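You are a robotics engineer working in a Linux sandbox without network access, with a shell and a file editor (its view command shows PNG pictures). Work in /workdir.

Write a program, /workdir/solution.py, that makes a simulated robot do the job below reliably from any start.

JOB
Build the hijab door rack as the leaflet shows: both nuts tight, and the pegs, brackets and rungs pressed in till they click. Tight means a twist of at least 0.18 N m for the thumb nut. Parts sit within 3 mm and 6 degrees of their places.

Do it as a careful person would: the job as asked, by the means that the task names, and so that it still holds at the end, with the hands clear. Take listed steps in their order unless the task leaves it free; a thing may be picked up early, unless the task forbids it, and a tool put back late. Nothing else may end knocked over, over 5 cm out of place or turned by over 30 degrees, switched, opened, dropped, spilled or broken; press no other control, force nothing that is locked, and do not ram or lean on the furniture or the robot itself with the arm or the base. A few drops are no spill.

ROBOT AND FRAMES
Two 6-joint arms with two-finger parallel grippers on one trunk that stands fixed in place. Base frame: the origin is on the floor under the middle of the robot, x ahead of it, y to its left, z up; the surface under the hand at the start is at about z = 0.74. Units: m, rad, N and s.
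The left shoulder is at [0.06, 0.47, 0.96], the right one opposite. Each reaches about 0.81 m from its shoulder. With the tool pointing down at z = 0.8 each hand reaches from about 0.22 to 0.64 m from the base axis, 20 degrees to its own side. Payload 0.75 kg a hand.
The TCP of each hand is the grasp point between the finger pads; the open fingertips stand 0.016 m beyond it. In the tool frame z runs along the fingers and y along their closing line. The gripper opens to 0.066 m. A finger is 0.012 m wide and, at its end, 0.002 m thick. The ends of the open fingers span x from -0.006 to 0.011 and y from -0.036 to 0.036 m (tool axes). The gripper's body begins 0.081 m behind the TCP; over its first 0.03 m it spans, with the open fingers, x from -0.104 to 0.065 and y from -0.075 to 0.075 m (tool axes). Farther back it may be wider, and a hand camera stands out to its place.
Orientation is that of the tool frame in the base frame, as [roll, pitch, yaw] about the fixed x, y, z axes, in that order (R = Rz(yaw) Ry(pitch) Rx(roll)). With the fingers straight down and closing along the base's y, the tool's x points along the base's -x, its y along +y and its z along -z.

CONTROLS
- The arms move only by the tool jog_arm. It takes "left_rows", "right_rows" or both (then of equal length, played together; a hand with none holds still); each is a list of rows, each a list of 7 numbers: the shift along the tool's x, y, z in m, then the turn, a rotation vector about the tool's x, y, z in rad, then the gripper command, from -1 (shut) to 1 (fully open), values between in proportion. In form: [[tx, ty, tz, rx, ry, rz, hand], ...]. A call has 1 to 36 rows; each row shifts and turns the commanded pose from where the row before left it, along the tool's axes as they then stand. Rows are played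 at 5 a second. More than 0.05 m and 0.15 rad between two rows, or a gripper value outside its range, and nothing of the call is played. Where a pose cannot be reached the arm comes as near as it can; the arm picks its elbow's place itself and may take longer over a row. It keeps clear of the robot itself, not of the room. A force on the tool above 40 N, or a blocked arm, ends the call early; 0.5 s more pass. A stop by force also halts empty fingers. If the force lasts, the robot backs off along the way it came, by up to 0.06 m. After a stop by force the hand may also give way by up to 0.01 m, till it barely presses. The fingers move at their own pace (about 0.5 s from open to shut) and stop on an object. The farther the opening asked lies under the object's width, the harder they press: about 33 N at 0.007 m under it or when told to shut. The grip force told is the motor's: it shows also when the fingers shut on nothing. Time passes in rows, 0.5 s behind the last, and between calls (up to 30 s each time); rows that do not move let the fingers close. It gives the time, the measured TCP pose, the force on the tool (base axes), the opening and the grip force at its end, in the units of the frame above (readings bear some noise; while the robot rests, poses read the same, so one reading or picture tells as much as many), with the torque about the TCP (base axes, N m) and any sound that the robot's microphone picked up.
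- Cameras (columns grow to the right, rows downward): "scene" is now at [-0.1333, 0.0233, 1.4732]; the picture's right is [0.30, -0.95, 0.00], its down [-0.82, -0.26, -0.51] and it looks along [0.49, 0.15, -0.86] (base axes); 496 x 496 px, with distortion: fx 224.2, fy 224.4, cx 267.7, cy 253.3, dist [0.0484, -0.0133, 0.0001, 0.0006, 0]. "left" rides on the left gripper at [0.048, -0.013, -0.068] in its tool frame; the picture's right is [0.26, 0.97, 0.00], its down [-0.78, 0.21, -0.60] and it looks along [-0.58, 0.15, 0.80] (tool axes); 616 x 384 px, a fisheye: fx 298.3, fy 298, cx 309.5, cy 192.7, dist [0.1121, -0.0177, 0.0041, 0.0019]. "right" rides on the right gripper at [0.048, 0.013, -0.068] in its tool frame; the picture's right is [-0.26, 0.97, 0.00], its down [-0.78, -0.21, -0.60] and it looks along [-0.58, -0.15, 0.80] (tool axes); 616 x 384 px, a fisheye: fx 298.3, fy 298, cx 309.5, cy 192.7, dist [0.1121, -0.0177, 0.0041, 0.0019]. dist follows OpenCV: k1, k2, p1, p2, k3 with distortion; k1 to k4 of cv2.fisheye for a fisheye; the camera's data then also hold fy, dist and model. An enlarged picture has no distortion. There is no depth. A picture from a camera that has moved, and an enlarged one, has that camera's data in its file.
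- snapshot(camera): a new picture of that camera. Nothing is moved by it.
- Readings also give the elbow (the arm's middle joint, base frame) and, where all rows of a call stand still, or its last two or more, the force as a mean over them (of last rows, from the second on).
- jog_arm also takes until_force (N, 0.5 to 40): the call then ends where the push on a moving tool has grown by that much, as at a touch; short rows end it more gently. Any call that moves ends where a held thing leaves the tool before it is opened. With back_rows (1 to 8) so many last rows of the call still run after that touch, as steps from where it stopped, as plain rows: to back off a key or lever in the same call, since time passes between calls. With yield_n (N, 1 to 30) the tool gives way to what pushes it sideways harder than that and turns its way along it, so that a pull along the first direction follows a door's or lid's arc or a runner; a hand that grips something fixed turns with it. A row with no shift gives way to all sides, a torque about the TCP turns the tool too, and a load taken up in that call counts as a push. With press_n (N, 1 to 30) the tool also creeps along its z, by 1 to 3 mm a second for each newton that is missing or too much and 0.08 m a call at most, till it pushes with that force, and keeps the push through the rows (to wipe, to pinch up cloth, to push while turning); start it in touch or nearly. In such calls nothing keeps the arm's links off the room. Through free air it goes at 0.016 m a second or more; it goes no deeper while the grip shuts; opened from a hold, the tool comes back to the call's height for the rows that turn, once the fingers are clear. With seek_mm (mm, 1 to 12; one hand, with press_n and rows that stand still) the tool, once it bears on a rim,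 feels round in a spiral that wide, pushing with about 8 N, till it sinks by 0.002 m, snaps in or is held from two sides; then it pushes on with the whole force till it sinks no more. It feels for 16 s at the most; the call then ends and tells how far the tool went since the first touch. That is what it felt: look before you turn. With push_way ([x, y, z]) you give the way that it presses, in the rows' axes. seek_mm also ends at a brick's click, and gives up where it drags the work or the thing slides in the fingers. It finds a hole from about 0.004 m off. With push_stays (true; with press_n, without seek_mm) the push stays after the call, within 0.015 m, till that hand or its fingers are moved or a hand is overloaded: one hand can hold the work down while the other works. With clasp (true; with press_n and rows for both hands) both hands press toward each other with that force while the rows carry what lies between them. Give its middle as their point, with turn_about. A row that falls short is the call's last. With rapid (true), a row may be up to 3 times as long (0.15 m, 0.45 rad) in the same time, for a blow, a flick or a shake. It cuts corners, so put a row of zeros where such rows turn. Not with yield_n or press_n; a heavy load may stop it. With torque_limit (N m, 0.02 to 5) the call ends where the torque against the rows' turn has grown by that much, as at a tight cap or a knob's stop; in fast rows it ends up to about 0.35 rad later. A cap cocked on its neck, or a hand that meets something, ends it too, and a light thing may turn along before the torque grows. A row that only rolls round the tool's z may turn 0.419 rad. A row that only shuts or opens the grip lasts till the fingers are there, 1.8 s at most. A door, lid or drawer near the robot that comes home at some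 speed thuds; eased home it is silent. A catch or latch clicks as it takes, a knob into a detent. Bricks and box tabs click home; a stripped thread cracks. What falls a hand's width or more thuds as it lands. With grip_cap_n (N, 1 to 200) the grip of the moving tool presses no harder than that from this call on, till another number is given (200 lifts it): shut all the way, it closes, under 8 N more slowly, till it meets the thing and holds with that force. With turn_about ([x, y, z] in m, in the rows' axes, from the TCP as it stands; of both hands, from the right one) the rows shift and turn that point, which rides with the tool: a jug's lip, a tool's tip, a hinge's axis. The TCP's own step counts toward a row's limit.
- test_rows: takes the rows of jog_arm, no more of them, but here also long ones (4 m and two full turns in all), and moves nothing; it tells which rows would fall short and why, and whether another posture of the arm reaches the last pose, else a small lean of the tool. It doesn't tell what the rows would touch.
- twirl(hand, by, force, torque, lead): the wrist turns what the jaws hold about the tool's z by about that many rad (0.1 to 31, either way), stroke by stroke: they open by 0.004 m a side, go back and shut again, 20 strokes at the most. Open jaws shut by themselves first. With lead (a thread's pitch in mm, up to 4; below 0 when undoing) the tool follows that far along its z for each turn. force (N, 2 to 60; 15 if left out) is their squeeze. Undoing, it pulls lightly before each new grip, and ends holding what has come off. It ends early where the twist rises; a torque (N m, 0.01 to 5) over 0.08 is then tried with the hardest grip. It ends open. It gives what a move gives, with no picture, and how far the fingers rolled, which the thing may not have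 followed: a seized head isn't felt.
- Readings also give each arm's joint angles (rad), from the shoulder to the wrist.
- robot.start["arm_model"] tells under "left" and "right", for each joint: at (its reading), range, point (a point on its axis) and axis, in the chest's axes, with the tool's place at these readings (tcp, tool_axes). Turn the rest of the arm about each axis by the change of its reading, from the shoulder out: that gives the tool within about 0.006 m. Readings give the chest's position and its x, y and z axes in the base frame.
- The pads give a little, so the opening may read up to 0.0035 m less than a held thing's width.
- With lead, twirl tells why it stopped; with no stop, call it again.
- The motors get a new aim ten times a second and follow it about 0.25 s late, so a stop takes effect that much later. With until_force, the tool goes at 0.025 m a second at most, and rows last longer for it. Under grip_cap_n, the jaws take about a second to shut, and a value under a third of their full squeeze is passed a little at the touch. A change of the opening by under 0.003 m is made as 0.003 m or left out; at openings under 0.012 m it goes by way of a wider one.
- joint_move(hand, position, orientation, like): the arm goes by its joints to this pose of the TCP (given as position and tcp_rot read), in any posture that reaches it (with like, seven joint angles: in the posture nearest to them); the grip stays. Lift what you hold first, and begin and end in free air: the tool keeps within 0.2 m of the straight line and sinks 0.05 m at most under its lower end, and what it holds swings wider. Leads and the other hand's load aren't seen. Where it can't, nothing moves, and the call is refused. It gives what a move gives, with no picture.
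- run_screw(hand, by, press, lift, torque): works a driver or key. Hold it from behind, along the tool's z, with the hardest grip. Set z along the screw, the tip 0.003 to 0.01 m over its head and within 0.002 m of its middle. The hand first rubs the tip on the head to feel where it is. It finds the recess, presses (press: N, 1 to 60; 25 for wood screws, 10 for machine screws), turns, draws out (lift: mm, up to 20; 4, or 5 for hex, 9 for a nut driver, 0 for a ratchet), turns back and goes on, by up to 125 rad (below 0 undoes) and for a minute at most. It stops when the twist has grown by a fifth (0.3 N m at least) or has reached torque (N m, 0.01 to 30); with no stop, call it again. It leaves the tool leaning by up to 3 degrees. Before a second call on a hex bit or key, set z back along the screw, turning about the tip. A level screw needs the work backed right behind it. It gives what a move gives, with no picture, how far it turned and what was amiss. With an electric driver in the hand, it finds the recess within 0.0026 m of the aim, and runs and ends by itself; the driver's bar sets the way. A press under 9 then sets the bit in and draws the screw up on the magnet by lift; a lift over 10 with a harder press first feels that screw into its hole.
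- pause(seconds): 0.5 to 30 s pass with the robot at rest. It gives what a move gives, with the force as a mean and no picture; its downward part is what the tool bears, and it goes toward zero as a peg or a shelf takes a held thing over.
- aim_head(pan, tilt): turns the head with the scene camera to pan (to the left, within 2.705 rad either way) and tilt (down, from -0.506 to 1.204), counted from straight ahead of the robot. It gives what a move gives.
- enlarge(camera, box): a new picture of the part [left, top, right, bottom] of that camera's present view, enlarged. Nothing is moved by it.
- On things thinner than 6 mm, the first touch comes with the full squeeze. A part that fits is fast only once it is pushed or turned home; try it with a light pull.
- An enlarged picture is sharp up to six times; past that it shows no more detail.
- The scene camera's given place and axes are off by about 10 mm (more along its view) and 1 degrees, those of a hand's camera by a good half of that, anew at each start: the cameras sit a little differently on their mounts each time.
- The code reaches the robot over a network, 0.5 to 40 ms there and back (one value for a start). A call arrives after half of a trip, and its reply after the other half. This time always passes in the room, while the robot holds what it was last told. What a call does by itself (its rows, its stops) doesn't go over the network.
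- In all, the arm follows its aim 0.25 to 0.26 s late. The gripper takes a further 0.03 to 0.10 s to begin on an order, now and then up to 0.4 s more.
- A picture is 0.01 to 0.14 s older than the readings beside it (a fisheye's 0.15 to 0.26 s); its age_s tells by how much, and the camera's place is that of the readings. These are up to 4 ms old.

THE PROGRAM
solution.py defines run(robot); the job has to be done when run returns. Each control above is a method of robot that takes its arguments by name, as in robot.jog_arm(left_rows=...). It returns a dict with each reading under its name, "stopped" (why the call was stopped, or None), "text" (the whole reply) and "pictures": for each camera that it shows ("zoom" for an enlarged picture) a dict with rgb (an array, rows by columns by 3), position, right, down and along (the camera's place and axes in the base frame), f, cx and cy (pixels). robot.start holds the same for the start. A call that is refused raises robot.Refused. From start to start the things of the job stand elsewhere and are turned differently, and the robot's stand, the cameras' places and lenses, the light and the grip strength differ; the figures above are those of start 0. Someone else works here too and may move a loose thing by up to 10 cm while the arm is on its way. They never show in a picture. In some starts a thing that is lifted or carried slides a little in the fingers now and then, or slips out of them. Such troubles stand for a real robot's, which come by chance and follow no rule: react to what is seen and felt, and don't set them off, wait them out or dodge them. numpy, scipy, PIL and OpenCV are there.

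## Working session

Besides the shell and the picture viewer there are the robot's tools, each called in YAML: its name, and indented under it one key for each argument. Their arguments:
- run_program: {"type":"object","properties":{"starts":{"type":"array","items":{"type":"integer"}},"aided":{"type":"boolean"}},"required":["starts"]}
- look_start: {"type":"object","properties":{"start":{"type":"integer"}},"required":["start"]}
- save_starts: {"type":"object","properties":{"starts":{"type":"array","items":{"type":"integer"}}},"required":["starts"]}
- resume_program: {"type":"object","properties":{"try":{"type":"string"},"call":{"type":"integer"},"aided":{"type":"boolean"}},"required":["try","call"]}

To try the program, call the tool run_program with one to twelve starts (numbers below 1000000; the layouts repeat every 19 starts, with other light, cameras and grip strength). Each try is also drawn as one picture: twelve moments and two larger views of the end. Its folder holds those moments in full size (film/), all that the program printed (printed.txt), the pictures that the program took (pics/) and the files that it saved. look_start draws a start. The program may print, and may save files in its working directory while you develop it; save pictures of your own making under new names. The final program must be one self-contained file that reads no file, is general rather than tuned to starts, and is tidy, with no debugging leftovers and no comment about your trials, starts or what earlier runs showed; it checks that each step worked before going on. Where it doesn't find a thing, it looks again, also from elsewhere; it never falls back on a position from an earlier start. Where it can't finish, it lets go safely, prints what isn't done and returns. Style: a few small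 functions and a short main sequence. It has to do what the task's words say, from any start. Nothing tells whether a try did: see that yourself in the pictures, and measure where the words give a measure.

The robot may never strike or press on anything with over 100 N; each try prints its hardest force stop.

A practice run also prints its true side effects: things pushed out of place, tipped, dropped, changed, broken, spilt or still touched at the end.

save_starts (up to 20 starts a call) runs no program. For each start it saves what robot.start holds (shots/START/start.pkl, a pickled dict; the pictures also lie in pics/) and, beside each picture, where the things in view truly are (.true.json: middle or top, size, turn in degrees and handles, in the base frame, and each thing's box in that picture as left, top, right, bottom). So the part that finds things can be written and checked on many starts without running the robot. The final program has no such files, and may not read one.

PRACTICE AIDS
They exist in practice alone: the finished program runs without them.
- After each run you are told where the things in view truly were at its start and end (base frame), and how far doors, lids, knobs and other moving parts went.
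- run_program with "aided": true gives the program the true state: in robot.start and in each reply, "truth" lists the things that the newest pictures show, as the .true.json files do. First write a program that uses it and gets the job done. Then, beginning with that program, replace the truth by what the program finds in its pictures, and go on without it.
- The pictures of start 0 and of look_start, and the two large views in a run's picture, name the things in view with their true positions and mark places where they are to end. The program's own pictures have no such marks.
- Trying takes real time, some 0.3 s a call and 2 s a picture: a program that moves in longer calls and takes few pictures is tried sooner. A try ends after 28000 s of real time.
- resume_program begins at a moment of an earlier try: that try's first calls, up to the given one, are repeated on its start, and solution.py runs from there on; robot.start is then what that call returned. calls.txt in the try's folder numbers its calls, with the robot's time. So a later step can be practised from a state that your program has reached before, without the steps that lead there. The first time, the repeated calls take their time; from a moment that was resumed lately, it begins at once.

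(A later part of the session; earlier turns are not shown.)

```bash
cd /workdir && cat src/f_job.py
```

```text
# ---------------------------------------------------------------- the bench: what lies where

PARK = {'left': shift(0.25, 0.5, 1.05) @ DOWN, 'right': shift(0.3, -0.42, 1.05) @ DOWN}
# Where a hand looks at the frame from: x, y, z from its middle (mm), yaw and tilt (degrees).
LOOKS = {'left': [(-100, 0, 200, 0, 0), (-40, 60, 130, -50, 0), (-100, 30, 130, 40, 0), (-80, -40, 130, 0, -15),
                  (0, 120, 110, -30, 10), (20, 60, 150, 10, -20)],
         'right': [(-40, -90, 210, 65, -25), (-70, -160, 140, 20, -10), (0, -120, 130, 90, -25),
                   (-60, -40, 140, 60, -35), (20, -180, 180, 110, -20), (-70, -170, 120, 90, 0)]}
HEAD_AIMS = [(0.2, 0.75), (0.3, 0.85), (0.22, 0.95)]
TOP_HANDLES = [(grip, OPEN) for grip in holds([(x, 110, 2) for x in (-25, -75, -105)], (0,), (10, 20), 18, 4)]
BOTTOM_HANDLES = [(grip, 0.031) for grip in holds([(0, -127.4, 2)], (0,), (0, 10, 20), 18, 4)]
YARD = grid((0.1, 0.07, 0.04, 0), (-0.085, -0.05, -0.015))  # spots inside the frame to lay a part ready
LOOKOUTS = [(grip, OPEN) for grip in holds([(0, 0, 0)], (0,), (0, 20, 40), 70, -15)]
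Part = namedtuple('Part', 'kind pose')


def others(parts, but):
    """These parts, but for the one at this pose."""
    return [Part(kind, T) for kind, T in parts if but is None or np.linalg.norm(kind.middle(T) - kind.middle(but)) > MM]


class Bench:
    """The arms, the frame with what is fitted to it, the loose parts and the one that is held."""

    def __init__(self, robot):
        self.robot, self.left, self.right = robot, Arm(robot, 'left'), Arm(robot, 'right')
        self.arm, self.frame, self.fitted, self.loose, self.load = None, None, [], [], None
        self.levellings, self.edge, self.clutter, self.homes = {}, None, np.zeros((0, 3)), None
        self.vacated, self.heard = [], 0

    def clicks(self):
        return self.left.snaps + self.right.snaps

    def built(self):
        return [Part(kind, self.frame @ seat) for kind, seat in self.fitted]

    def missing(self, kind):
        return sum(other is kind for other, _ in STEPS) - sum(other is kind for other, _ in self.fitted + self.loose)

    def solids(self):
        return FRAME.at(self.frame).solids + [kind.hull.at(T) for kind, T in self.built() + self.loose]

    def dots(self, but=None):
        """Points all over what stands in the way, but for the part at this pose."""
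        parts = [apply(T, kind.dots) for kind, T in others(self.built() + self.loose, but)]
        return np.concatenate([self.clutter, *parts] + [apply(self.frame, FRAME_DOTS)] * (but is not self.frame))

    def use(self, arm):
        """One arm works at a time; the other waits out of the head's view, and takes up its reckoning anew there."""
        if self.arm not in (None, arm):
            glide(self, self.arm, PARK[self.arm.hand])
            self.arm.travel(PARK[self.arm.hand])
        self.arm = arm
        return arm


class Load:
    """A part in the fingers."""

    def __init__(self, choice, kind, origin):
        self.arm, self.kind, self.origin, self.opening = choice.arm, kind, origin, choice.opening
        self.hold, self.width, self.seat = inv(self.arm.tool) @ origin, kind.width(choice.grip), None
        self.hold[1, 3] -= kind.middle(self.hold)[1]

    @property
    def pose(self):
        return self.arm.tool @ self.hold

    @property
    def lead(self):
        return apply(self.hold, self.kind.lead)

    def is_held(self):
        return abs(self.arm.gap - self.width) < 5 * MM

    def see(self, view):
        """See how it now sits in the fingers."""
        pivot, T, match = self.arm.tool @ shift(*TIP * 0.75), self.pose, 0
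        for spread in ((2.5, 0.7, 2.5, 1.5, 4, 3), (6, 1, 6, 3, 15, 10), (3, 2, 3, 12, 8, 12)):
            if match < 0.55:
                T, match = max((T, match), locate(view, self.kind.close, self.pose, pivot, spread), key=MATCH)
        show('held', view, [(self.kind.shape, T)])  # DEV
        note('held', self.kind.name, match, mm(shift(*-TIP) @ inv(self.arm.tool) @ T @ inv(self.hold) @ shift(*TIP)))  # DEV
        if match < 0.45 or not self.is_held():
            raise Trouble(f'the {self.kind.name} does not sit in the fingers as it did')
        self.hold = inv(self.arm.tool) @ T
        view.blinds += [(solid.at(T), MM) for solid in self.kind.shape.solids]


def photograph(bench, pan, tilt):
    """The head's pictures of the table, set level by the frame in them, whose pose is noted."""
    scene = View(bench.robot.aim_head(pan=pan, tilt=tilt)['pictures'].get('scene')
                 or bench.robot.snapshot(camera='scene')['pictures']['scene'])
    views = [zoom(bench.robot, scene, *tile) for tile in TILES]
    keep('survey', dict(zooms=[view.picture for view in views], truth=bench.robot.truth))  # DEV
    if (pan, tilt) not in bench.levellings:
        T, eye = find_frame(views, (0.03, 0.03, 0.03)), scene.told[:3, 3]
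        righting = pose(eye, np.cross(T[:3, 2], (0, 0, 1))) @ pose(-eye)
        bench.levellings[pan, tilt] = up(righting, TABLE - (righting @ T)[2, 3])
    for view in views:
        view.camera = bench.levellings[pan, tilt] @ view.told
    bench.frame = level(find_frame(views, (5e-4, 2e-3, 2e-3)))
    add_tints(views)
    return views


def survey(bench):
    """With both arms out of the way, photograph the table; from other angles if the frame does not show."""
    bench.use(None)
    for aim in HEAD_AIMS[:-1]:
        with suppress(Trouble):
            return photograph(bench, *aim)
    return photograph(bench, *HEAD_AIMS[-1])


def take_stock(bench):
    """Find all the parts as they are laid out, the table's edge and what else stands about."""
    views, bench.loose = survey(bench), []
    for kind, count in ((NUT, 2), (RUNG, 3), (STRIP, 1), (BRACKET, 6), (PLATE, 2)):
        bench.loose += [Part(kind, T) for T in find_parts(views, kind, kind.rests[:1], count, bench.solids())]
    strips = [T for kind, T in bench.loose if kind is STRIP]
    if not strips:
        raise Trouble('the pegs are not to be seen')
    bench.loose = [part for part in bench.loose if part.kind is not STRIP] + [Part(PEG, strips[0] @ T) for T in SOCKETS]
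    sight_rungs(bench, views)
    bench.edge = find_edge(views[0])
    bench.clutter = np.r_[find_clutter(views, bench.dots()), apply(strips[0], STRIP_BASE.dots())]
    for view in views:  # DEV
        show(f'stock{views.index(view)}', view, [(kind.shape, T) for kind, T in bench.loose] + [(FRAME, bench.frame)])  # DEV


def sight_rungs(bench, views):
    """See anew where the rungs lie along their length, which only the head's camera can tell."""
    def refit(view, T):
        return locate(view, RUNG.shape, T, T, (2, 2, 0.1, 0.1, 0.1, 0.5), 200, 1)

    def slide(view, T):
        poses = refit(view, T)[0] @ moved(np.eye(4), grid(sorted(np.arange(-0.12, 0.12, 0.002), key=abs), [0]))
        S, match = refit(view, poses[np.argmax(view.rate(RUNG.shape, poses, 2, 400))])
        return S, match * view.inside(view.pixels(apply(S, RUNG.hull.corners))).all()
    for k, (kind, T) in enumerate(bench.loose):
        if kind is RUNG:
            S, match = max((slide(view, T) for view in views), key=MATCH)
            note('sighted', match, mm(inv(T) @ S))  # DEV
            bench.loose[k] = Part(kind, S if match > 0.45 else T)


def see_frame(bench, view):
    """The frame's pose as the hand in use now has to reckon with it."""
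    view.blinds += [(solid.at(T), MM) for kind, T in bench.built() for solid in kind.shape.solids]
    pivot = shift(*bench.arm.tool[:2, 3], TABLE)
    for spread, tries in (((3, 3, 2, 0.3, 0.3, 0.6), 1), ((10, 10, 2, 0.3, 0.3, 3), 8)):
        T, match = locate(view, FRAME, bench.frame, pivot, spread, tries=tries)
        if match > 0.45:
            show('frame', view, [(FRAME, T)])  # DEV
            bench.frame = level(T)
            return T
    show('noframe', view, [(FRAME, T)])  # DEV
    raise Trouble('the frame is not where it was')


# ---------------------------------------------------------------- moving about

def is_safe(bench, T, dots):
    """Whether the hand in use, and what it holds, pass well clear of everything at T."""
    low = [apply(T, TIP)[None]] + ([apply(T @ bench.load.hold, bench.load.kind.dots)] if bench.load else [])
    low = np.concatenate(low)
    return (low[:, 2].min() > TABLE + 0.029 and dots.query(low)[0].min() > 10 * MM
            and is_clear(up(T, -8 * MM), round(max(bench.arm.opening, bench.arm.gap), 3), dots.data))


def glide(bench, arm, T):
    """Go up, across and down to T, no higher than what stands in between asks."""
    dots = cKDTree(bench.dots())
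    for height in np.arange(TABLE + 0.04, 1.06, 0.01):
        first, last = (up(S, max(0, height - S[2, 3])) for S in (arm.goal, T))
        start = arm.posture(first)
        if all(is_safe(bench, arm.place(q), dots) for q in [start, *arm.route(start, last, 0.015)]):
            return arm.line(first, last, T)
    raise Trouble('there is no clear way')


def calibrate(bench, arm):
    """Learn where the arm truly is, by looking at the frame from several postures."""
    bench.use(arm)
    arm.sights, before = [], bench.frame
    for x, y, z, yaw, tilt in LOOKS[arm.hand]:
        spot = pose(before[:3, 3] + np.multiply((x, y, z), MM))
        arm.travel(arm.nearer(spot @ spin(yaw * DEG) @ pitch(tilt * DEG) @ DOWN))
        view = arm.look()
        spread = np.repeat((4, 1.2) if arm.sights else (14, 3), 3)
        T, match = locate(view, FRAME, before, view.camera, spread, count=6000)
        show('sight', view, [(FRAME, T)])  # DEV
        if match > 0.6:
            arm.learn(before @ inv(T) @ view.camera)
    arm.travel(arm.tool)
    survey(bench)
    if len(arm.sights) < 5 or apart(FRAME_DOTS, before, bench.frame) > 2 * MM:
        raise Trouble(f'the {arm.hand} hand did not get a steady view of the frame')


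def frame_homes(bench):
    """Two poses for the frame, between the parts on its left and the rungs on its right.

    At the first the left hand can stand upright over both studs; at the second the table bears all of it.
    """
    shoulder = apply(bench.left.base, bench.left.points[1])
    rungs = max((apply(T, kind.dots)[:, 1].max() for kind, T in bench.loose if kind is RUNG), default=-1)
    y = min([T[1, 3] - (0.21 if kind is PEG else 0.19) for kind, T in bench.loose
             if kind in (PEG, NUT) and T[1, 3] > bench.frame[1, 3]], default=bench.frame[1, 3])
    y = max(y, rungs + 0.175)
    ahead = np.sqrt(0.578 ** 2 - (shoulder[1] - y + STUDS[1][0] * MM) ** 2)
    x = shoulder[0] + np.clip(ahead - STUDS[1][1] * MM, 0.265, 0.33)
    places = (x, y), (max(bench.edge + 0.138, x, shoulder[0] + 0.3), np.clip(rungs + 0.2, y - 0.06, y))
    return [shift(*place, TABLE) @ spin(-np.pi / 2) for place in places]


def plan_slide(bench, goal):
    """The left hand's grip on the top bar for a slide to this pose, stooping no more than need be.

    Where that bar is hemmed in, a short pull by the bottom bar.
    """
    arm, frame, dots = bench.left, bench.frame[None], bench.dots(bench.frame)
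    postures = [arm.solve(bench.frame @ grip) for grip, _ in TOP_HANDLES]
    stoops = [np.inf if q is None else max(q[1], 62 * DEG) for q in postures]
    handles = [handle for handle, stoop in zip(TOP_HANDLES, stoops) if stoop < min(stoops) + DEG]
    return must(choose(arm, handles, [frame, goal[None]], dots)
                or choose(arm, BOTTOM_HANDLES, [frame, shift(-0.04) @ frame], dots), 'frame')


def move_frame(bench, goal):
    """Slide the frame, unless it lies near enough to this pose."""
    for slack in (20, 12, 12, 20, 20):
        if apart(FRAME_DOTS, goal, bench.frame) < slack * MM:
            return
        slide, arm = plan_slide(bench, goal), bench.use(bench.left)
        arm.opening = slide.opening
        glide(bench, arm, up(bench.frame @ slide.grip, 0.035))
        arm.land(see_frame(bench, arm.look()) @ slide.grip, TIP, 2 * MM)
        arm.grip(0)
        if arm.gap < slide.opening - 0.021:
            raise Trouble('the frame is not in the fingers')
        arm.line(slide.poses[1] @ slide.grip, pace=0.012)
        arm.grip(slide.opening)
        bench.frame = slide.poses[1]
        arm.line(up(arm.goal, 0.05))
        survey(bench)
        note('frame moved', goal[:2, 3] / MM, mm(inv(goal) @ bench.frame))  # DEV
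    raise Trouble('the frame does not slide')


# ---------------------------------------------------------------- looking for a lost part

def overlook(bench):
    """Pictures of the whole table by the hands' cameras, which see behind what the head's cannot."""
    views = []
    for y, _ in TILES:
        arm = bench.use(bench.left if y > 0 else bench.right)
        arm.opening = OPEN
        glide(bench, arm, arm.nearer(shift(0.4, y, 0.97) @ pitch(15 * DEG) @ DOWN))
        views.append(arm.look())
        add_tints(views[-1:])
    keep('overlook', dict(zooms=[view.picture for view in views], cameras=[view.camera for view in views]))  # DEV
    return views


def examine(bench, kind, spot, ways, least=0.55):
    """Look from near by whether a part of this kind lies at the spot, and in which of these ways."""
    choices = (choose(arm, LOOKOUTS, [shift(*spot) @ ROUND], bench.dots()) for arm in (bench.left, bench.right))
    choice = min(filter(None, choices), key=lambda choice: choice.strain, default=None)
    if choice:
        arm, arm.opening = bench.use(choice.arm), OPEN
        glide(bench, arm, choice.poses[0] @ choice.grip)
        view, guesses = arm.look(), [kind.centred(T, spot) for T in ways]
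        keep('examine', dict(picture=view.picture, camera=view.camera, blinds=[(s.corners, m) for s, m in view.blinds], spot=spot, kind=kind.name))  # DEV
        fits = (locate(view, kind.close, T, shift(*kind.middle(T)), (8, 8, 1, 4, 4, 6), 800, 2) for T in guesses)
        T, match = max(fits, key=MATCH)
        if match < 0.65:
            T, match = locate(view, kind.close, T, shift(*kind.middle(T)), (3, 3, 3, 15, 15, 10), 6000, 20)
        note('EXAMINED', kind.name, match, kind.middle(T) / MM, T[2, :3])  # DEV
        show('examined', view, [(kind.shape, T)])  # DEV
        if match > least and is_free(kind, T, bench.solids()):
            bench.loose.append(Part(kind, T))


def find_missing(bench, kind):
    """Look for those parts of this kind that are not where they were, however they may lie now."""
    for look, least in ((survey, 0.64), (overlook, 0.55)):
        if bench.missing(kind):
            for T in find_parts(look(bench), kind, kind.anyhow, bench.missing(kind) + 3, bench.solids()):
                known = any(np.linalg.norm((other.middle(S) - kind.middle(T))[:2]) < 0.02 for other, S in bench.loose)
                if bench.missing(kind) and not known:
                    examine(bench, kind, kind.middle(T), kind.headings(kind.anyhow, 15), least)


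# ---------------------------------------------------------------- handling a part

def take(bench, kind, choice):
    """Pick up the part at the choice's first pose."""
    arm, noted, grip = bench.use(choice.arm), choice.poses[0], choice.grip
< truncated lines 303-401 >
...ACKET:
        return plan_raising(bench, kind, fallen[0], spots(bench, kind, kind.on_table[0], yard))[0], False
    parts = [T for T in parts if (np.abs(kind.middle(inv(bench.frame) @ T)) < FRAME_DOTS.max(0))[:2].all()] or parts
    if kind is RUNG:
        return plan_rung(bench, parts, seats), True
    direct = carries(bench, kind, parts, seats, 40)
    if direct and (direct[0].strain < 5 or kind is PEG):
        return direct[0], True
    move = plan_staging(bench, kind, parts, yard, seats, min(direct[0].strain - 1, 8) if direct else 8)
    if direct and not move:
        return direct[0], True
    move = move or plan_staging(bench, kind, parts, bench.vacated) or plan_staging(bench, kind, parts, yard, seats)
    if kind is BRACKET and not move:
        move = plan_staging(bench, FAR_BRACKET, parts, [*bench.vacated, *yard])
    return must(move, kind.name), False


def topple(bench, T):
    """Turn a nut that lies on its head or its side toward upright, and let it fall on from there."""
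    tilt, height = (100, 15.6) if T[2, 2] < -0.5 else (45, 7.6)
    places = apply(bench.frame, YARD + (-0.04, 0.04, 0))
    rests = [lying(pitch(angle * DEG) @ spin(-15 * DEG), height) for angle in (tilt, -tilt)]
    goals = np.array([S for rest in rests for S in spots(bench, NUT, rest, places)])
    choice = must(next(iter(carries(bench, NUT, [T], goals, 40)), None), NUT.name)
    note('STAGE', 'nut', choice.arm.hand, choice.strain, choice.poses[0][:3, 3], choice.poses[1][:3, 3], np.arccos(-choice.grip[2, 2]) / DEG)  # DEV
    take(bench, NUT, choice)
    put_down(bench, choice.poses[1])
    T = bench.loose.pop().pose
    examine(bench, NUT, NUT.middle(T), [S for S in NUT.headings(NUT.on_table, 15) if S[:2, 2] @ T[:2, 2] > -0.1])


def fetch(bench, kind, seat):
    """Take a loose part so that it can go onto the seat, laying it ready first if need be."""
    for _ in range(6):
        find_missing(bench, kind)
        if kind is RUNG:
            sight_rungs(bench, survey(bench))
        fallen = [T for other, T in bench.loose if other is kind is NUT and T[2, 2] < 0.5]
        if fallen:
            topple(bench, fallen[0])
            continue
        choice, ready = plan_fetch(bench, kind, bench.frame @ seat @ kind.turns)
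        note('FETCH' if ready else 'STAGE', kind.name, choice.arm.hand, choice.strain, choice.poses[0][:3, 3], choice.poses[1][:3, 3], np.arccos(-choice.grip[2, 2]) / DEG)  # DEV
        take(bench, kind, choice)
        if ready:
            bench.load.seat = inv(bench.frame) @ choice.poses[1]
            return
        put_down(bench, choice.poses[1])
    raise Trouble(f'no hand can take a {kind.name} the right way')


def present(bench):
    """Hold the part beside its seat, where the camera sees both; gives the seat's pose."""
    load, arm, dots = bench.load, bench.use(bench.load.arm), cKDTree(bench.dots())
    over = up(bench.frame @ load.seat @ inv(load.hold), load.kind.touch + 0.019)
    beside = over @ shift(y=0.025 * np.sign((bench.frame - over)[:3, 3] @ over[:3, 1]))
    ahead = pose(over[:3, 0] * [-0.015, -0.015, 0]) @ beside
    stands = np.array([ahead, beside, over])
    costs = arm.strain(stands) + (0, 2, 6) + [0 if is_safe(bench, T, dots) else 50 for T in stands]
    glide(bench, arm, stands[np.argmin(costs)])
    view = arm.look()
    load.see(view)
    return see_frame(bench, view) @ load.seat


def feel_in(load, place, aside):
    """Lower the part onto its seat and rub it about lightly, till it sinks; gives its height over the seat."""
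    arm, kind = load.arm, load.kind
    arm.land(pose((*aside, kind.touch)) @ place @ inv(load.hold), load.lead, 0.9 * MM, 1.5 * MM)

    def height():
        return apply(inv(place) @ load.pose, kind.lead)[2] - kind.lead[2]
    circle, rubs = np.arange(12) * np.pi / 3, [4, 6.5]
    while height() > kind.loose + MM:
        before = height()
        arm.bear([(0, 0, -4)] * 2, load.lead)
        note('  feel', before / MM, apply(inv(place) @ load.pose, kind.lead) / MM - kind.lead / MM)  # DEV
        if height() > before - 0.7 * MM:
            if not rubs:
                break
            force = rubs.pop(0)
            arm.bear([(2 * np.cos(a), 2 * np.sin(a), -force) for a in circle] + [(0, 0, -force)], load.lead)
    arm.bear([(0, 0, 0)], load.lead)
    return height()


def insert(bench):
    """Put the held part loosely into its seat, and let it go only once it is seen to be in."""
    load, arm, kind = bench.load, bench.load.arm, bench.load.kind
    for tries in range(10):
        aside = 0.3 * MM * max(tries - 2, 0) ** 0.5 * np.array([np.cos(2.4 * tries), np.sin(2.4 * tries)])
        height = feel_in(load, present(bench), aside)
        note('TRY', kind.name, tries, height / MM)  # DEV
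        if height < kind.touch - 1.2 * MM:
            view = arm.look()
            load.see(view)
            lead = apply(inv(see_frame(bench, view) @ load.seat) @ load.pose, kind.lead) - kind.lead
            note('  in?', lead / MM)  # DEV
            if lead[2] < kind.touch - 2 * MM and np.linalg.norm(lead[:2]) < 4.5 * MM:
                bench.fitted.append(Part(kind, load.seat))
                return let_go(bench)
        arm.line(up(arm.goal, kind.touch - height + 0.012), pace=0.008)
    raise Trouble(f'the {kind.name} does not go in')


def inspect(bench):
    """Look at the part that was put in last; gives its seat's pose and its own."""
    (kind, seat), view = bench.fitted[-1], bench.arm.look()
    blinds = list(view.blinds)
    place = see_frame(bench, view) @ seat
    view.blinds = blinds + [(solid.at(T), MM) for other, T in bench.built()[:-1] for solid in other.shape.solids]
    T, match = locate(view, kind.close, up(place, kind.loose / 2), place, (1, 1, 3, 2, 2, 10 if kind is NUT else 2))
    note('lies', kind.name, match, mm(inv(place) @ T))  # DEV
    show('lies', view, [(kind.shape, T)])  # DEV
    if match < 0.45:
        bench.fitted.pop()
        raise Trouble(f'the {kind.name} is not on its seat')
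    return place, T


def stand_over(bench, grips):
    """Bring an open hand over the part that was put in last, ready for one of these grips; gives that grip."""
    kind, place = bench.built()[-1]
    stops, dots = [up(place, kind.loose) @ kind.turns], bench.dots(place)
    at_hand = bench.arm and choose(bench.arm, grips, stops, dots, 5)
    choice = must(at_hand or choose(bench.left, grips, stops, dots), kind.name)
    arm = bench.use(choice.arm)
    arm.opening = 0.042
    glide(bench, arm, up(choice.poses[0] @ choice.grip, 0.032))
    return inv(up(place, kind.loose)) @ choice.poses[0] @ choice.grip


# ---------------------------------------------------------------- making a part fast

STROKE = 2.6  # the wrist rolls this far to either side (rad)
TIGHT = 0.28  # N m over the idle twist; 0.18 is asked, the rest allows for the joints' friction
WRENCH = holds([(0, 0, 4.5)], (15,), (0,), 16, 0)[0]


def check_plate(bench):
    stand_over(bench, PLATE.grips)
    place, T = inspect(bench)
    if apart(PLATE.dots, place, T) > 4 * MM:
        bench.loose.append(Part(bench.fitted.pop().kind, T))
        raise Trouble('the plate does not lie flat')


def press_home(bench):
    """Press the part in with the shut fingertips till it clicks; one that stays stuck on top is to be taken anew."""
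    kind = bench.fitted[-1].kind
    for presses in range(6):
        thumb, arm = stand_over(bench, kind.thumbs), bench.arm
        place, T = inspect(bench)
        clicked, proud = bench.clicks() > bench.heard, (T - place)[2, 3] > 3 * MM
        if clicked and not proud:
            return
        if proud and not clicked and presses > 1 and kind is not PEG:
            bench.loose.append(Part(bench.fitted.pop().kind, T))
            break
        arm.opening = 0
        arm.land(pose(apply(T @ thumb, TIP) - apply(place @ thumb, TIP)) @ place @ thumb, TIP, 1.2 * MM, MM)
        arm.press(0.012)
        arm.line(up(arm.goal, 0.03), pace=0.015)
    raise Trouble(f'the {kind.name} does not click in')


def hold_frame(bench):
    """Bear on the frame's side with the right fingertips, so that it does not turn with the nut."""
    grips = [(grip, 0.0) for grip in holds([(150, -76, BAR + 2)], (165, 180), (35, 40), 15.8)]
    choice = must(choose(bench.right, grips, [bench.frame[None]], bench.dots()), 'frame')
    arm = bench.use(bench.right)
    arm.opening = 0
    glide(bench, arm, up(bench.frame @ choice.grip, 0.035))
    T = see_frame(bench, arm.look()) @ choice.grip
    arm.land(T, TIP, 2 * MM, MM)
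    for _ in range(2):
        arm.bear([(0, 0, -9)] * 2, TIP)
    note('holding', apply(inv(T) @ arm.tool, TIP) / MM - TIP / MM, arm.reply['contact_force'])  # DEV
    if np.linalg.norm(apply(inv(T) @ arm.tool, TIP) - TIP) > 7 * MM:
        raise Trouble('the right hand does not bear on the frame')
    bench.arm = None


def turn_nut(arm, height, idle):
    """One stroke with the gripped nut, slower as it nears its seat.

    Tells whether it has come tight: the twist has risen far enough, or so far that the nut forces the jaws apart.
    """
    free = min((height - 0.8 * MM) / MM * 2 * np.pi, arm.plan[5] + STROKE)
    if free > 0.3:
        arm.wind(free)
        idle.append(arm.reply['ft_torque'][2])
    twists, narrowest = [0, 0], arm.gap
    while np.mean(twists[-2:]) < TIGHT and np.mean(twists[-3:]) < TIGHT - 0.03:
        if arm.gap > narrowest + 0.8 * MM and max(twists) > TIGHT - 0.06:
            break
        if arm.gap < 23.5 * MM or arm.plan[5] < 0.05 - STROKE:
            return False
        arm.wind((4 if max(twists[-5:]) > 0.1 else 12) * DEG)
        twists.append(arm.reply['ft_torque'][2] - np.median(idle))
        narrowest = min(narrowest, arm.gap)
    note('twists', np.array(twists), np.array(idle))  # DEV
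    return True


def grip_nut(bench):
    """Roll the open hand back and take the nut by two flats, clear of the plate; gives its height over its seat."""
    arm, axis = bench.arm, TIP * [0, 0, 1]
    arm.wind(arm.plan[5] - STROKE)
    place, T = inspect(bench)
    grips = shift(*T[:2, 3], place[2, 3]) @ spin(heading(T)) @ ROUND @ WRENCH
    grip = max(grips, key=lambda S: S[:3, 0] @ arm.goal[:3, 0])

    def is_level():
        return abs(apply(arm.tool, axis)[2] - apply(grip, axis)[2]) < 3 * MM
    for _ in range(4):
        if not is_level():
            arm.land(grip, axis, 1.5 * MM)
        arm.centre(grip, axis)
        if is_level() and np.linalg.norm(arm.miss(axis)[:2]) < 2 * MM:
            break
    arm.grip(0)
    note('stroke', (T - place)[2, 3] / MM, arm.gap / MM, arm.miss(axis) / MM, _, (apply(arm.tool, axis)[2] - place[2, 3]) / MM)  # DEV
    if abs(arm.gap - 0.026) > 4 * MM:
        raise Trouble('the nut is not in the fingers')
    return (T - place)[2, 3]


def screw_down(bench):
    """Run the nut down stroke by stroke and tighten it, while the other hand holds the frame."""
    hold_frame(bench)
    stand_over(bench, [(WRENCH, 0.042)])
    arm, idle = bench.arm, [0.07]
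    for _ in range(14):
        tight = turn_nut(arm, grip_nut(bench), idle)
        arm.grip(0.042)
        if tight:
            break
    arm.line(up(arm.goal, 0.035))
    place, T = inspect(bench)
    bench.use(None)
    bench.right.bear([(0, 0, 0)], TIP)
    bench.use(bench.right).line(up(bench.right.goal, 0.04))
    if not tight or (T - place)[2, 3] > 1.5 * MM:
        raise Trouble('the nut does not run down')


# ---------------------------------------------------------------- the job

FASTEN = {PLATE: check_plate, NUT: screw_down, PEG: press_home, BRACKET: press_home, RUNG: press_home}


def get_ready(bench):
    """Find where the hands' cameras sit, and take both arms out of the head's view."""
    for arm in (bench.left, bench.right):
        arm.find_mount()
        arm.travel(PARK[arm.hand])


def draw_frame(bench):
    """Draw the frame to where the hands reach all of it."""
    bench.homes = frame_homes(bench)
    move_frame(bench, bench.homes[0])


def install(bench, number):
    """Carry out this step of the leaflet, from whatever an earlier try at it has left."""
    kind, seat = STEPS[number]
    if not bench.load:
        move_frame(bench, bench.homes[kind not in (PLATE, NUT)])
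    if len(bench.fitted) <= number:
        if not bench.load:
            fetch(bench, kind, seat)
        bench.heard = bench.clicks()
        insert(bench)
    FASTEN[kind](bench)
    note('DONE', number, kind.name, max(bench.left.reply['time_s'], bench.right.reply['time_s']))  # DEV
    save(bench, number)  # DEV


def withdraw(bench):
    """Open the hands that hold no part, lift both and take them out of the way; a rung goes high before it swings."""
    for arm in sorted((bench.left, bench.right), key=lambda arm: arm is not bench.arm):
        arm.call('pause', seconds=0.5)
        if bench.load and not bench.load.is_held():
            bench.load = None
        held = bench.load.kind if bench.load and bench.load.arm is arm else None
        if not held and arm.gap > 2 * MM:
            arm.grip(min(arm.gap + SLACK, OPEN))
        arm.rise(np.clip(TABLE + 0.12 - arm.tool[2, 3], 0.005, 0.07))
        if held is RUNG:
            with suppress(Trouble):
                arm.travel(arm.nearer(up(arm.tool, max(TABLE + 0.22 - arm.tool[2, 3], 0))))
        arm.travel(PARK[arm.hand])
    bench.arm = None


def put_back(bench):
    if bench.load:
        put_down(bench, bench.load.origin)


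def persist(bench, step, *details):
    """Take a step. After trouble, look where the frame is and try again; now and then with a new grasp."""
    for tries in range(8):
        try:
            if tries:
                withdraw(bench)
                survey(bench)
            if bench.load and (bench.load.seat is None or tries % 3 == 2):
                put_back(bench)
            return step(bench, *details)
        except (Trouble, ValueError, bench.robot.Refused) as trouble:
            note('TROUBLE', trouble, where(trouble))  # DEV
            reason = trouble
    raise Trouble(reason)


def give_up(bench, trouble, done):
    """Lay down what is held, take the hands clear and tell what is left to do."""
    for step in (withdraw, put_back, withdraw):
        with suppress(Trouble, ValueError, bench.robot.Refused):
            step(bench)
    print(f'Stopped because {trouble}. Not done:', ', '.join(kind.name for kind, _ in STEPS[done:]))


def run(robot):
    """Look, draw the frame within easy reach, and fit the parts in the leaflet's order."""
    bench, number = Bench(robot), 0
    try:
        persist(bench, get_ready)
        persist(bench, take_stock)
        persist(bench, calibrate, bench.left)
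        persist(bench, draw_frame)
        persist(bench, calibrate, bench.right)
        save(bench, -1)  # DEV
        for number in range(len(STEPS)):
            persist(bench, install, number)
        persist(bench, Bench.use, None)
    except Trouble as trouble:
        give_up(bench, trouble, number)
```

```bash
cd /workdir && sed -n 298,405p src/f_job.py
```

```text
# ---------------------------------------------------------------- handling a part

def take(bench, kind, choice):
    """Pick up the part at the choice's first pose."""
    arm, noted, grip = bench.use(choice.arm), choice.poses[0], choice.grip
    arm.opening = choice.opening
    glide(bench, arm, up(noted @ grip @ shift(z=-0.025), 0.015))
    view, bench.loose = arm.look(), others(bench.loose, noted)
    spread = (4, 4, 0.7, 0.2, 0.2, 1) if kind is RUNG else (4, 4, 1.5, 0.5, 0.5, 6)
    T, match = locate(view, kind.close, noted, shift(*kind.middle(noted)), spread)
    show('loose', view, [(kind.shape, T)])  # DEV
    if match < 0.45:
        raise Trouble(f'the {kind.name} is not where it was')
    if np.linalg.norm(kind.middle(T) - kind.middle(noted)) > 8 * MM:
        bench.loose.append(Part(kind, T))
        raise Trouble(f'the {kind.name} has shifted')
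    try:
        arm.land(T @ grip, TIP, 1.5 * MM)
    except Blocked:
        bench.clutter = np.r_[bench.clutter, apply(arm.tool, TIP + grid([0], (-arm.gap / 2, arm.gap / 2)))]
        raise
    arm.grip(0)
    bench.load = Load(choice, kind, T)
    note('gripped', arm.gap / MM, bench.load.width / MM, mm(inv(T @ grip) @ arm.tool))  # DEV
    if not bench.load.is_held():
        raise Trouble(f'the {kind.name} is not in the fingers')
    arm.line(up(arm.goal, 0.025), pace=0.008)
    if kind is BRACKET:
        bench.vacated.append(T[:3, 3])


def let_go(bench):
    arm, opening = bench.load.arm, bench.load.opening
    bench.load = None
    arm.grip(opening)
    arm.line(up(arm.goal, 0.035))


def put_down(bench, T):
    """Set the held part down at T."""
    load, arm, kind = bench.load, bench.use(bench.load.arm), bench.load.kind
    tool = T @ inv(load.hold)
    glide(bench, arm, up(tool, 0.032))
    with suppress(Trouble):
        load.see(arm.look())
    tool = pose(kind.middle(T) - kind.middle(tool @ load.hold)) @ tool
    arm.land(up(tool, max(0, TABLE + MM - apply(tool, TIP)[2])), load.lead, 2 * MM)
    arm.bear([(0, 0, -2)] * 2 + [(0, 0, 0)], load.lead)
    note('put down', mm(inv(T) @ load.pose))  # DEV
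    bench.loose.append(Part(kind, kind.centred(spin(heading(load.pose @ inv(T))) @ T, kind.middle(load.pose))))
    let_go(bench)


def spots(bench, kind, rest, places):
    """The poses at which the part would lie free at one of these places."""
    taken = cKDTree(bench.dots()[:, :2])
    poses = (kind.centred(T, place) for place in places for T in turned([rest], 15))
    return np.array([T for T in poses if apply(T, kind.dots)[:, 0].min() > bench.edge + 0.01
                     and taken.query(apply(T, kind.hull.corners)[:, :2])[0].min() > 0.02])


def carries(bench, kind, parts, goals, least, span=np.inf):
    """For each arm and loose part, the easiest way to bring it to one of the goals, held within span of its middle."""
    grips = [(grip, opening) for grip, opening in kind.grips if abs(grip[0, 3]) < span]
    choices = (choose(arm, grips, [T @ kind.turns, goals], bench.dots(T), least)
               for arm in (bench.left, bench.right) for T in parts if len(goals))
    return sorted(filter(None, choices), key=lambda choice: choice.strain + (choice.arm is bench.right))


def plan_raising(bench, kind, T, goals):
    """The next move with a fallen part, and whether that is to one of the upright goals; else it lays it ready."""
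    rest = max(kind.on_table, key=lambda rest: ((T @ kind.turns)[:, 2, :3] @ rest[2, :3]).max())
    places = np.array([S @ turn for S in spots(bench, kind, rest, apply(bench.frame, YARD)) for turn in kind.turns])
    handy = len(places) and len(goals) and choose(bench.left, kind.grips, [places, goals], bench.dots())
    must(handy, kind.name)
    for poses, least in ((goals, handy.strain + 10), (handy.poses[0] @ kind.turns, 40), (goals, 40), (places, 40)):
        for move in carries(bench, kind, [T], poses, least):
            return move, poses is goals
    raise Trouble(f'the hand cannot get at the {kind.name}')


def plan_staging(bench, kind, parts, places, seats=None, least=40):
    """A move of one of these parts, the farthest first, to a place from which it can go on to the seats, if given."""
    moves = carries(bench, kind, parts, spots(bench, kind, kind.on_table[0], places), 40)
    for move in sorted(moves, key=lambda move: (-round(move.poses[0][0, 3], 2), move.strain)):
        if seats is None or carries(bench, kind, move.poses[1:], seats, least):
            return move


def plan_rung(bench, parts, seats):
    """A move of a rung to its seat. Held near its end it sags and is hard to see, so that is the last resort."""
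    for span, least in ((0.075, 9.5), (0.105, 14), (np.inf, 40)):
        for move in carries(bench, RUNG, parts, seats, least, span):
            return move
    raise Trouble('the hand cannot get at the rung')


def plan_fetch(bench, kind, seats):
    """The next move with a part of this kind, and whether that is to its seat; else it is to a handier place."""
    parts, yard = [T for other, T in bench.loose if other is kind], apply(bench.frame, YARD)
    fallen = [T for T in parts if abs(T[2, 2]) < 0.7]
    if fallen and kind is PEG:
        return plan_raising(bench, kind, fallen[0], seats)
    if fallen and kind is BRACKET:
        return plan_raising(bench, kind, fallen[0], spots(bench, kind, kind.on_table[0], yard))[0], False
    parts = [T for T in parts if (np.abs(kind.middle(inv(bench.frame) @ T)) < FRAME_DOTS.max(0))[:2].all()] or parts
    if kind is RUNG:
        return plan_rung(bench, parts, seats), True
```

```bash
cd /workdir && cat src/b_parts.py; diff /tmp/src_051/f_job.py src/f_job.py; diff /tmp/src_051/b_parts.py src/b_parts.py; cat /tmp/rg.py
```

```text
# ---------------------------------------------------------------- the kit and the gripper (sizes in mm)

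TABLE = 0.74
BAR = 14
STUDS = [(-150, 118), (150, 118)]
HOLES = [(x, 105) for x in range(-100, 101, 50)]
ROWS = (35, -30, -95)
TABS = [(x, y) for x in (-150, 150) for y in ROWS]
SOCKETS = [shift(k * 54 * MM, 0, 14 * MM) for k in range(-2, 3)]
OPEN, SLACK = 66 * MM, 14 * MM
TIP = np.array([3.4, 0, 15.8]) * MM


def frame_shape():
    """The four bars, without the seams between them, and the holes, studs, pins and tabs."""
    def bar(x, y, a, b, top, seam):
        body = block(x, y, [(a, b, 0.5), (a, b, top)])
        return Shape(body.edges[~seam(body.edges[:, :2].mean(1) / MM)], body.solids)
    return union([block(0, 110, [(164, 25, 0.5), (164, 25, BAR)]),
                  bar(0, -127.4, 137, 7.5, 13.8, lambda middle: abs(middle[:, 0]) > 100)]
                 + [bar(x, -25, 13, 110, 13.6, lambda middle: middle[:, 1] > 60) for x in (-150, 150)]
                 + [lathe([(5, 0), (5, BAR)], x, y, hole=True) for x, y in HOLES]
                 + [lathe([(3, BAR), (3, 28.5), (2.1, 30)], x, y) for x, y in STUDS]
                 + [lathe([(2.5, BAR), (2.5, 17.4), (1.6, 19)], x, y - 17) for x, y in STUDS]
                 + [block(x, y, [(3.8, 6.8, BAR), (3.8, 6.8, 20), (2.3, 5.3, 22)]) for x, y in TABS])


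def plate_shape():
    outline = np.r_[arc(9, -30, 3, -90, 0, 5), arc(3, 24, 9, 0, 90, 7),
                    arc(-3, 24, 9, 90, 180, 7), arc(-9, -30, 3, 180, 270, 5)]
    holes = [lathe([(r, 0), (r, 4)], 0, y, hole=True) for y, r in ((-26, 2.9), (-9, 3.5), (20, 7.2))]
    return union([loft([ring(outline, 0), ring(outline, 4)])] + holes)


def bracket_shape():
    outline = np.r_[[(-13, 0), (13, 0), (13, 42), (9, 42), (6.2, 37.8)], arc(0, 32.3, 6.2, 0, -180, 9),
                    [(-6.2, 37.8), (-9, 42), (-13, 42)]]
    body = loft([ring(outline, -8), ring(outline, 8)]).at(pose(turn=[[0, 0, 1], [1, 0, 0], [0, 1, 0]]))
    blocks = [block(0, y, [(8, b, 0), (8, b, z)]) for y, b, z in ((0, 13, 26.1), (-9.6, 3.4, 37.8), (9.6, 3.4, 37.8))]
    return Shape(body.edges, union(blocks).solids)


def rung_shape():
    end = [(6, 158), (9, 163.5), (9, 168.4), (6, 172)]
    return lathe([(r, -z) for r, z in end[::-1]] + end).at(pitch(np.pi / 2))


def rod_shape():
    """A rung without its knobs, which a camera that looks along it cannot place."""
    rung = rung_shape()
    return Shape(rung.edges[np.abs(rung.edges[:, 1, 0] - rung.edges[:, 0, 0]) > 0.1], rung.solids)


@lru_cache(64)
def finger_shape(gap):
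    """Both fingers, in the tool's axes."""
    edges, solids = [], []
    for side in (-1, 1):
        def point(x, z, out=0.0):
            return np.array([x - 0.6 - 0.0035 * z, side * (gap / 2 / MM + out + (16 - z) * 0.1024 + x * 0.016), z]) * MM
        lines = [((9, 15.8), (-0.9, 15.8)), ((9, 15.8), (18.56, -35)), ((-0.9, 15.8), (-20.77, -40)),
                 ((2.65, -1.93), (9.89, -40)), ((2.65, -1.93), (-10.98, -40)), ((9, 15.8, 1.52), (17.6, -29.92, 17.91))]
        edges += [[point(*a), point(*b), (1, 0, 0), (-1, 0, 0)] for a, b in lines]
        tip = [point(x, 15.7, out) for x in (9, -0.87) for out in (0, 1.4)]
        knee = [point(x, -32, out) for x in (18.1, -17.9) for out in (0, 19)]
        root = [point(x, z, out) for x, z in ((29, -42), (31, -80), (-26, -55), (-26, -80)) for out in (0, 30)]
        solids += [Solid(tip + knee), Solid(knee + root)]
    return Shape(np.array(edges, float), solids)


def nut_shape():
    collar, head = lathe([(8, 0), (8, 3)]), lathe([(14.25, 3), (14.25, 12)], n=12)
    return collar + head + lathe([(3.15, 0), (3.15, 12)], hole=True)


def peg_shape():
    body = lathe([(9, 0), (9, 2.5), (5.4, 8.3), (5.4, 32), (10.5, 36.8), (10.5, 45.8), (7, 50)])
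    return body + lathe([(4, -11), (4.7, -10), (4.7, 0)])


DOWN = pose(turn=np.diag([-1.0, 1.0, -1.0]))
BODY = union([block(0, 0, [(38, 75, -200), (38, 75, -81)]), block(-19.5, 0, [(84.5, 28, -200), (84.5, 28, -81)]),
              block(52, 0, [(14, 27, -85), (14, 27, -60)])])
HAND = np.concatenate([solid.corners for solid in BODY.solids + finger_shape(OPEN).solids])


def holds(points, yaws, leans, depth, across=3.4):
    """Tool poses that take a part at these points of it, so deep between the fingers (mm, degrees)."""
    back = shift(-across * MM, 0, -depth * MM)
    return [shift(*np.multiply(point, MM)) @ spin(yaw * DEG) @ pitch(-lean * DEG) @ DOWN @ back
            for point in points for yaw in yaws for lean in leans]


def end_holds(height, leans):
    """Tool poses that take a fallen part by its foot and its top, whose middle is at this height (mm, degrees)."""
    return [shift(z=height * MM) @ roll(np.pi / 2) @ grip for grip in holds([(0, 0, 0)], (0, 180), leans, 11)]


def turned(poses, step):
    return np.array([spin(angle * DEG) @ T for T in poses for angle in range(0, 360, step)])


def lying(turn, height):
    return shift(z=TABLE + height * MM) @ turn


class Kind:
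    """A kind of part.

    tint: its colour against the table's.  rests: how it lies as laid out, and how it may after a fall.
    turns: what leaves it alike.  grips, thumbs: tool poses that hold it, and that press it in.
    lead: the point that enters first.  touch, loose: its height over its seat at the first touch, and once let go.
    close: the shape that a hand's camera goes by, if not the whole.
    """

    def __init__(self, name, shape, tint, rests, turns, grips=(), thumbs=(),
                 lead=(0, 0, 0), touch=0, loose=0, close=None):
        self.name, self.shape, self.tint, self.rests, self.turns = name, shape, tint, rests, np.array(turns)
        self.lead, self.touch, self.loose, self.close = np.multiply(lead, MM), touch * MM, loose * MM, close or shape
        self.dots, self.hull = shape.dots(), Solid(np.concatenate([solid.corners for solid in shape.solids]))
        self.core = self.hull.middle + 0.55 * (self.dots[::len(self.dots) // 16] - self.hull.middle)
        self.grips = [(grip, self.width(grip) + SLACK) for grip in grips]
        self.thumbs = [(thumb, 0.0) for thumb in thumbs]
        self.on_table = [rest for rest in rests if apply(rest, self.dots)[:, 2].min() < TABLE + MM]
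        self.anyhow = self.on_table + [up(rest, BAR * MM) for rest in self.on_table] + [
            rest for rest in rests if apply(rest, self.dots)[:, 2].min() >= TABLE + MM]

    def width(self, grip):
        inside = apply(inv(grip), self.dots)
        return np.ptp(inside[(np.abs(inside[:, 0] - TIP[0]) < 10 * MM) & (inside[:, 2] < TIP[2]), 1])

    def middle(self, T):
        return apply(T, self.hull.middle)

    def centred(self, T, spot):
        """The pose T, slid along the table till the part's middle is over the spot."""
        return shift(*(spot - self.middle(T))[:2]) @ T

    def headings(self, rests, step):
        """These ways to lie, each turned every way that makes a difference, in steps of so many degrees."""
        alike = (self.turns[:, 2, 2] > 0).sum()
        return [spin(angle * DEG) @ rest for rest in rests
                for angle in range(0, 360 // alike if abs(rest[2, 2]) > 0.99 else 360, step)]


FRAME = frame_shape()
FRAME_DOTS = grid(np.arange(-0.162, 0.164, 0.004), np.arange(-0.132, 0.135, 0.004), 0.009)
FRAME_DOTS = np.r_[FRAME.dots(), FRAME_DOTS[np.min([bar.depth(FRAME_DOTS) for bar in FRAME.solids], 0) < 0]]
UPRIGHT, HALF, ROUND = np.eye(4), turned([np.eye(4)], 180), turned([np.eye(4)], 30)
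PLATE = Kind('plate', plate_shape(), (-0.17, -0.25), [lying(UPRIGHT, 13), lying(UPRIGHT, 0)],
             [UPRIGHT, shift(z=4 * MM) @ pitch(np.pi)], holds([(0, -7, 2)], (90, -90), (0, 10, 20, 30), 12.5),
             lead=(0, -9, 0), touch=16, loose=1.5)
NUT = Kind('nut', nut_shape(), (0.1, 0.83),
           [lying(UPRIGHT, 0), lying(roll(np.pi / 2) @ spin(15 * DEG), 13.8), lying(roll(np.pi), 12)],
           ROUND, holds([(0, 0, 7.5)], (15,), (*range(-40, 41, 10), -55, 55, -70, 70), 12.5)
           + holds([(0, 0, 6)], (15,), (-145, 145), 12.5), touch=12, loose=5.6)
PEG = Kind('peg', peg_shape(), (0.03, 0.1), [lying(UPRIGHT, 14), lying(roll(87.7 * DEG), 9)],
           ROUND, holds([(0, 0, 41)], (0,), (0, 10, 20, 30, 40, 50, 55, 60, -50, -55, -60, 75, 105, 125), 11)
           + holds([(0, 0, 20)], (0,), (90, -90), 11) + end_holds(19.5, (0, 15)),
           holds([(0, 0, 50)], (0,), (0, 10, 20), 15.8), lead=(0, 0, -11), touch=11, loose=6)
BRACKET = Kind('bracket', bracket_shape(), (-0.12, -0.17),
               [lying(UPRIGHT, 0), lying(pitch(np.pi / 2), 8), lying(roll(np.pi / 2), 13)], HALF,
               holds([(0, 0, 28)], (0,), range(-55, 56, 5), 11) + holds([(0, 0, 20)], (90,), range(-55, 56, 5), 11)
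               + holds([(0, 0, 36)], (0,), (40, 45, 50), 12)
               + holds([(0, -10, 36)], (70, 90, 110), (35, 40, 45, 48, 51), 12)
               + holds([(0, 0, 16)], (0, 90), (70, 90, 110, 130, -70, -90, -110), 11)
               + end_holds(21, range(0, 180, 18)),
               holds([(0, 0, 26.5)], (0,), range(0, 31, 5), 15.8), touch=8, loose=2)
FAR_BRACKET = Kind('bracket', BRACKET.shape, BRACKET.tint, BRACKET.rests, HALF,
                   holds([(-4, 0, 38)], (-18, 0, 18), (46, 49, 52), 13)
                   + holds([(0, -10, 38)], range(60, 121, 15), (46, 49, 52), 14))
RUNG = Kind('rung', rung_shape(), (0.31, 0.13), [lying(UPRIGHT, z) for z in (19, 9, 46.3)], HALF,
            holds([(x, 0, 0) for x in (0, -30, -60, -90, -120)], (0,), range(0, 46, 5), 12),
            holds([(0, 0, 6)], (90,), (0, 10), 15.8), touch=12, close=rod_shape())
STRIP_BASE = block(0, 0, [(130, 18, 0.5), (130, 18, 14)])
STRIP = Kind('strip of pegs', union([STRIP_BASE] + [PEG.shape.at(T) for T in SOCKETS]), PEG.tint,
             [lying(UPRIGHT, 0)], HALF)
STEPS = [(kind, shift(*np.multiply(place, MM))) for kind, places in (
    (PLATE, [(x, y + 9, BAR) for x, y in STUDS]), (NUT, [(x, y, BAR + 4) for x, y in STUDS]),
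    (PEG, [(x, y, BAR) for x, y in HOLES[::-1]]), (BRACKET, [(x, y, BAR) for x, y in TABS]),
    (RUNG, [(0, y, BAR + 32.3) for y in ROWS])) for place in places]
359,361c359,362
< def carries(bench, kind, parts, goals, least):
<     """For each arm and each of these loose parts, the easiest way to bring it to one of the goals."""
<     choices = (choose(arm, kind.grips, [T @ kind.turns, goals], bench.dots(T), least)
---
> def carries(bench, kind, parts, goals, least, span=np.inf):
>     """For each arm and loose part, the easiest way to bring it to one of the goals, held within span of its middle."""
>     grips = [(grip, opening) for grip, opening in kind.grips if abs(grip[0, 3]) < span]
>     choices = (choose(arm, grips, [T @ kind.turns, goals], bench.dots(T), least)
385a387,394
> def plan_rung(bench, parts, seats):
>     """A move of a rung to its seat. Held near its end it sags and is hard to see, so that is the last resort."""
>     for span, least in ((0.075, 9.5), (0.105, 14), (np.inf, 40)):
>         for move in carries(bench, RUNG, parts, seats, least, span):
>             return move
>     raise Trouble('the hand cannot get at the rung')
> 
> 
394a404,405
>     if kind is RUNG:
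>         return plan_rung(bench, parts, seats), True
396c407
<     if direct and (direct[0].strain < 5 or kind in (PEG, RUNG)):
---
>     if direct and (direct[0].strain < 5 or kind is PEG):
671c682
<     """Open the hands that hold no part, lift both and take them out of the way."""
---
>     """Open the hands that hold no part, lift both and take them out of the way; a rung goes high before it swings."""
676c687,688
<         if not (bench.load and bench.load.arm is arm) and arm.gap > 2 * MM:
---
>         held = bench.load.kind if bench.load and bench.load.arm is arm else None
>         if not held and arm.gap > 2 * MM:
678a691,693
>         if held is RUNG:
>             with suppress(Trouble):
>                 arm.travel(arm.nearer(up(arm.tool, max(TABLE + 0.22 - arm.tool[2, 3], 0))))
175c175
<             holds([(x, 0, 0) for x in (0, -30, -60, -120)], (0,), range(0, 46, 5), 12),
---
>             holds([(x, 0, 0) for x in (0, -30, -60, -90, -120)], (0,), range(0, 46, 5), 12),
src=open('/workdir/dev/mock.py').read()
head,tail=src.split("for s in map(int,sys.argv[1:]):",1)
exec(head)
for s in range(19):
    r=Rb(); r.start=pickle.load(open(f'/workdir/shots/{s}/start.pkl','rb')); th={}
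    for f in glob.glob(f'/workdir/shots/{s}/pics/*.true.json'):
        for t in json.load(open(f))['things']: th[(t['name'],tuple(t['centre']))]=t
    g=lambda n,dz=0:[shift(*t['centre'][:2],t['foot_top_z'][0]+dz)@spin(t['yaw']*DEG) for t in th.values() if t['name']==n]
    B=Bench(r); B.frame=g('rack frame')[0]; B.edge=.215 if s==15 else .25; B.clutter=np.array([[.39,-.27,.76]])
    P=sorted(g('scarf peg',.011),key=lambda T:T[0,3]); P.append(pose((P[3]-P[2])[:3,3])@P[3])
    R=sorted(g('rung',.009),key=lambda T:-T[1,3])
    B.loose=[Part(PEG,T) for T in P]+[Part(RUNG,T) for T in R]+[Part(NUT,shift(x,y,TABLE)) for x,y in((.3,.55),(.36,.52))]
    B.frame=frame_homes(B)[1]; out=[]
    for n in (15,16,17):
        B.fitted=[Part(*x) for x in STEPS[:n]]; B.loose=[Part(RUNG,T) for T in R[n-15:]]; T=R[n-15]
        seats=B.frame@STEPS[n][1]@RUNG.turns; o=''
        for arm,xs in ((B.left,(0,60)),(B.right,(0,60)),(B.right,(120,120))):
            gr=[x for x in RUNG.grips if xs[0]-10<=abs(apply(x[0],[.0034,0,.012])[0])/MM<=xs[1]+10]
            c=choose(arm,gr,[T@RUNG.turns,seats],B.dots(T),40)
            o+=f' {arm.hand[0]}'+(f'{c.strain:4.1f}/{abs(apply(c.grip,[.0034,0,.012])[0])/MM:3.0f}/{np.arccos(-c.grip[2,2])/DEG:2.0f}' if c else '    -      ')
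        out.append(o)
    print(f'{s:2d}',R[2][:2,3].round(2),B.frame[:2,3].round(2),' |'.join(out))
```

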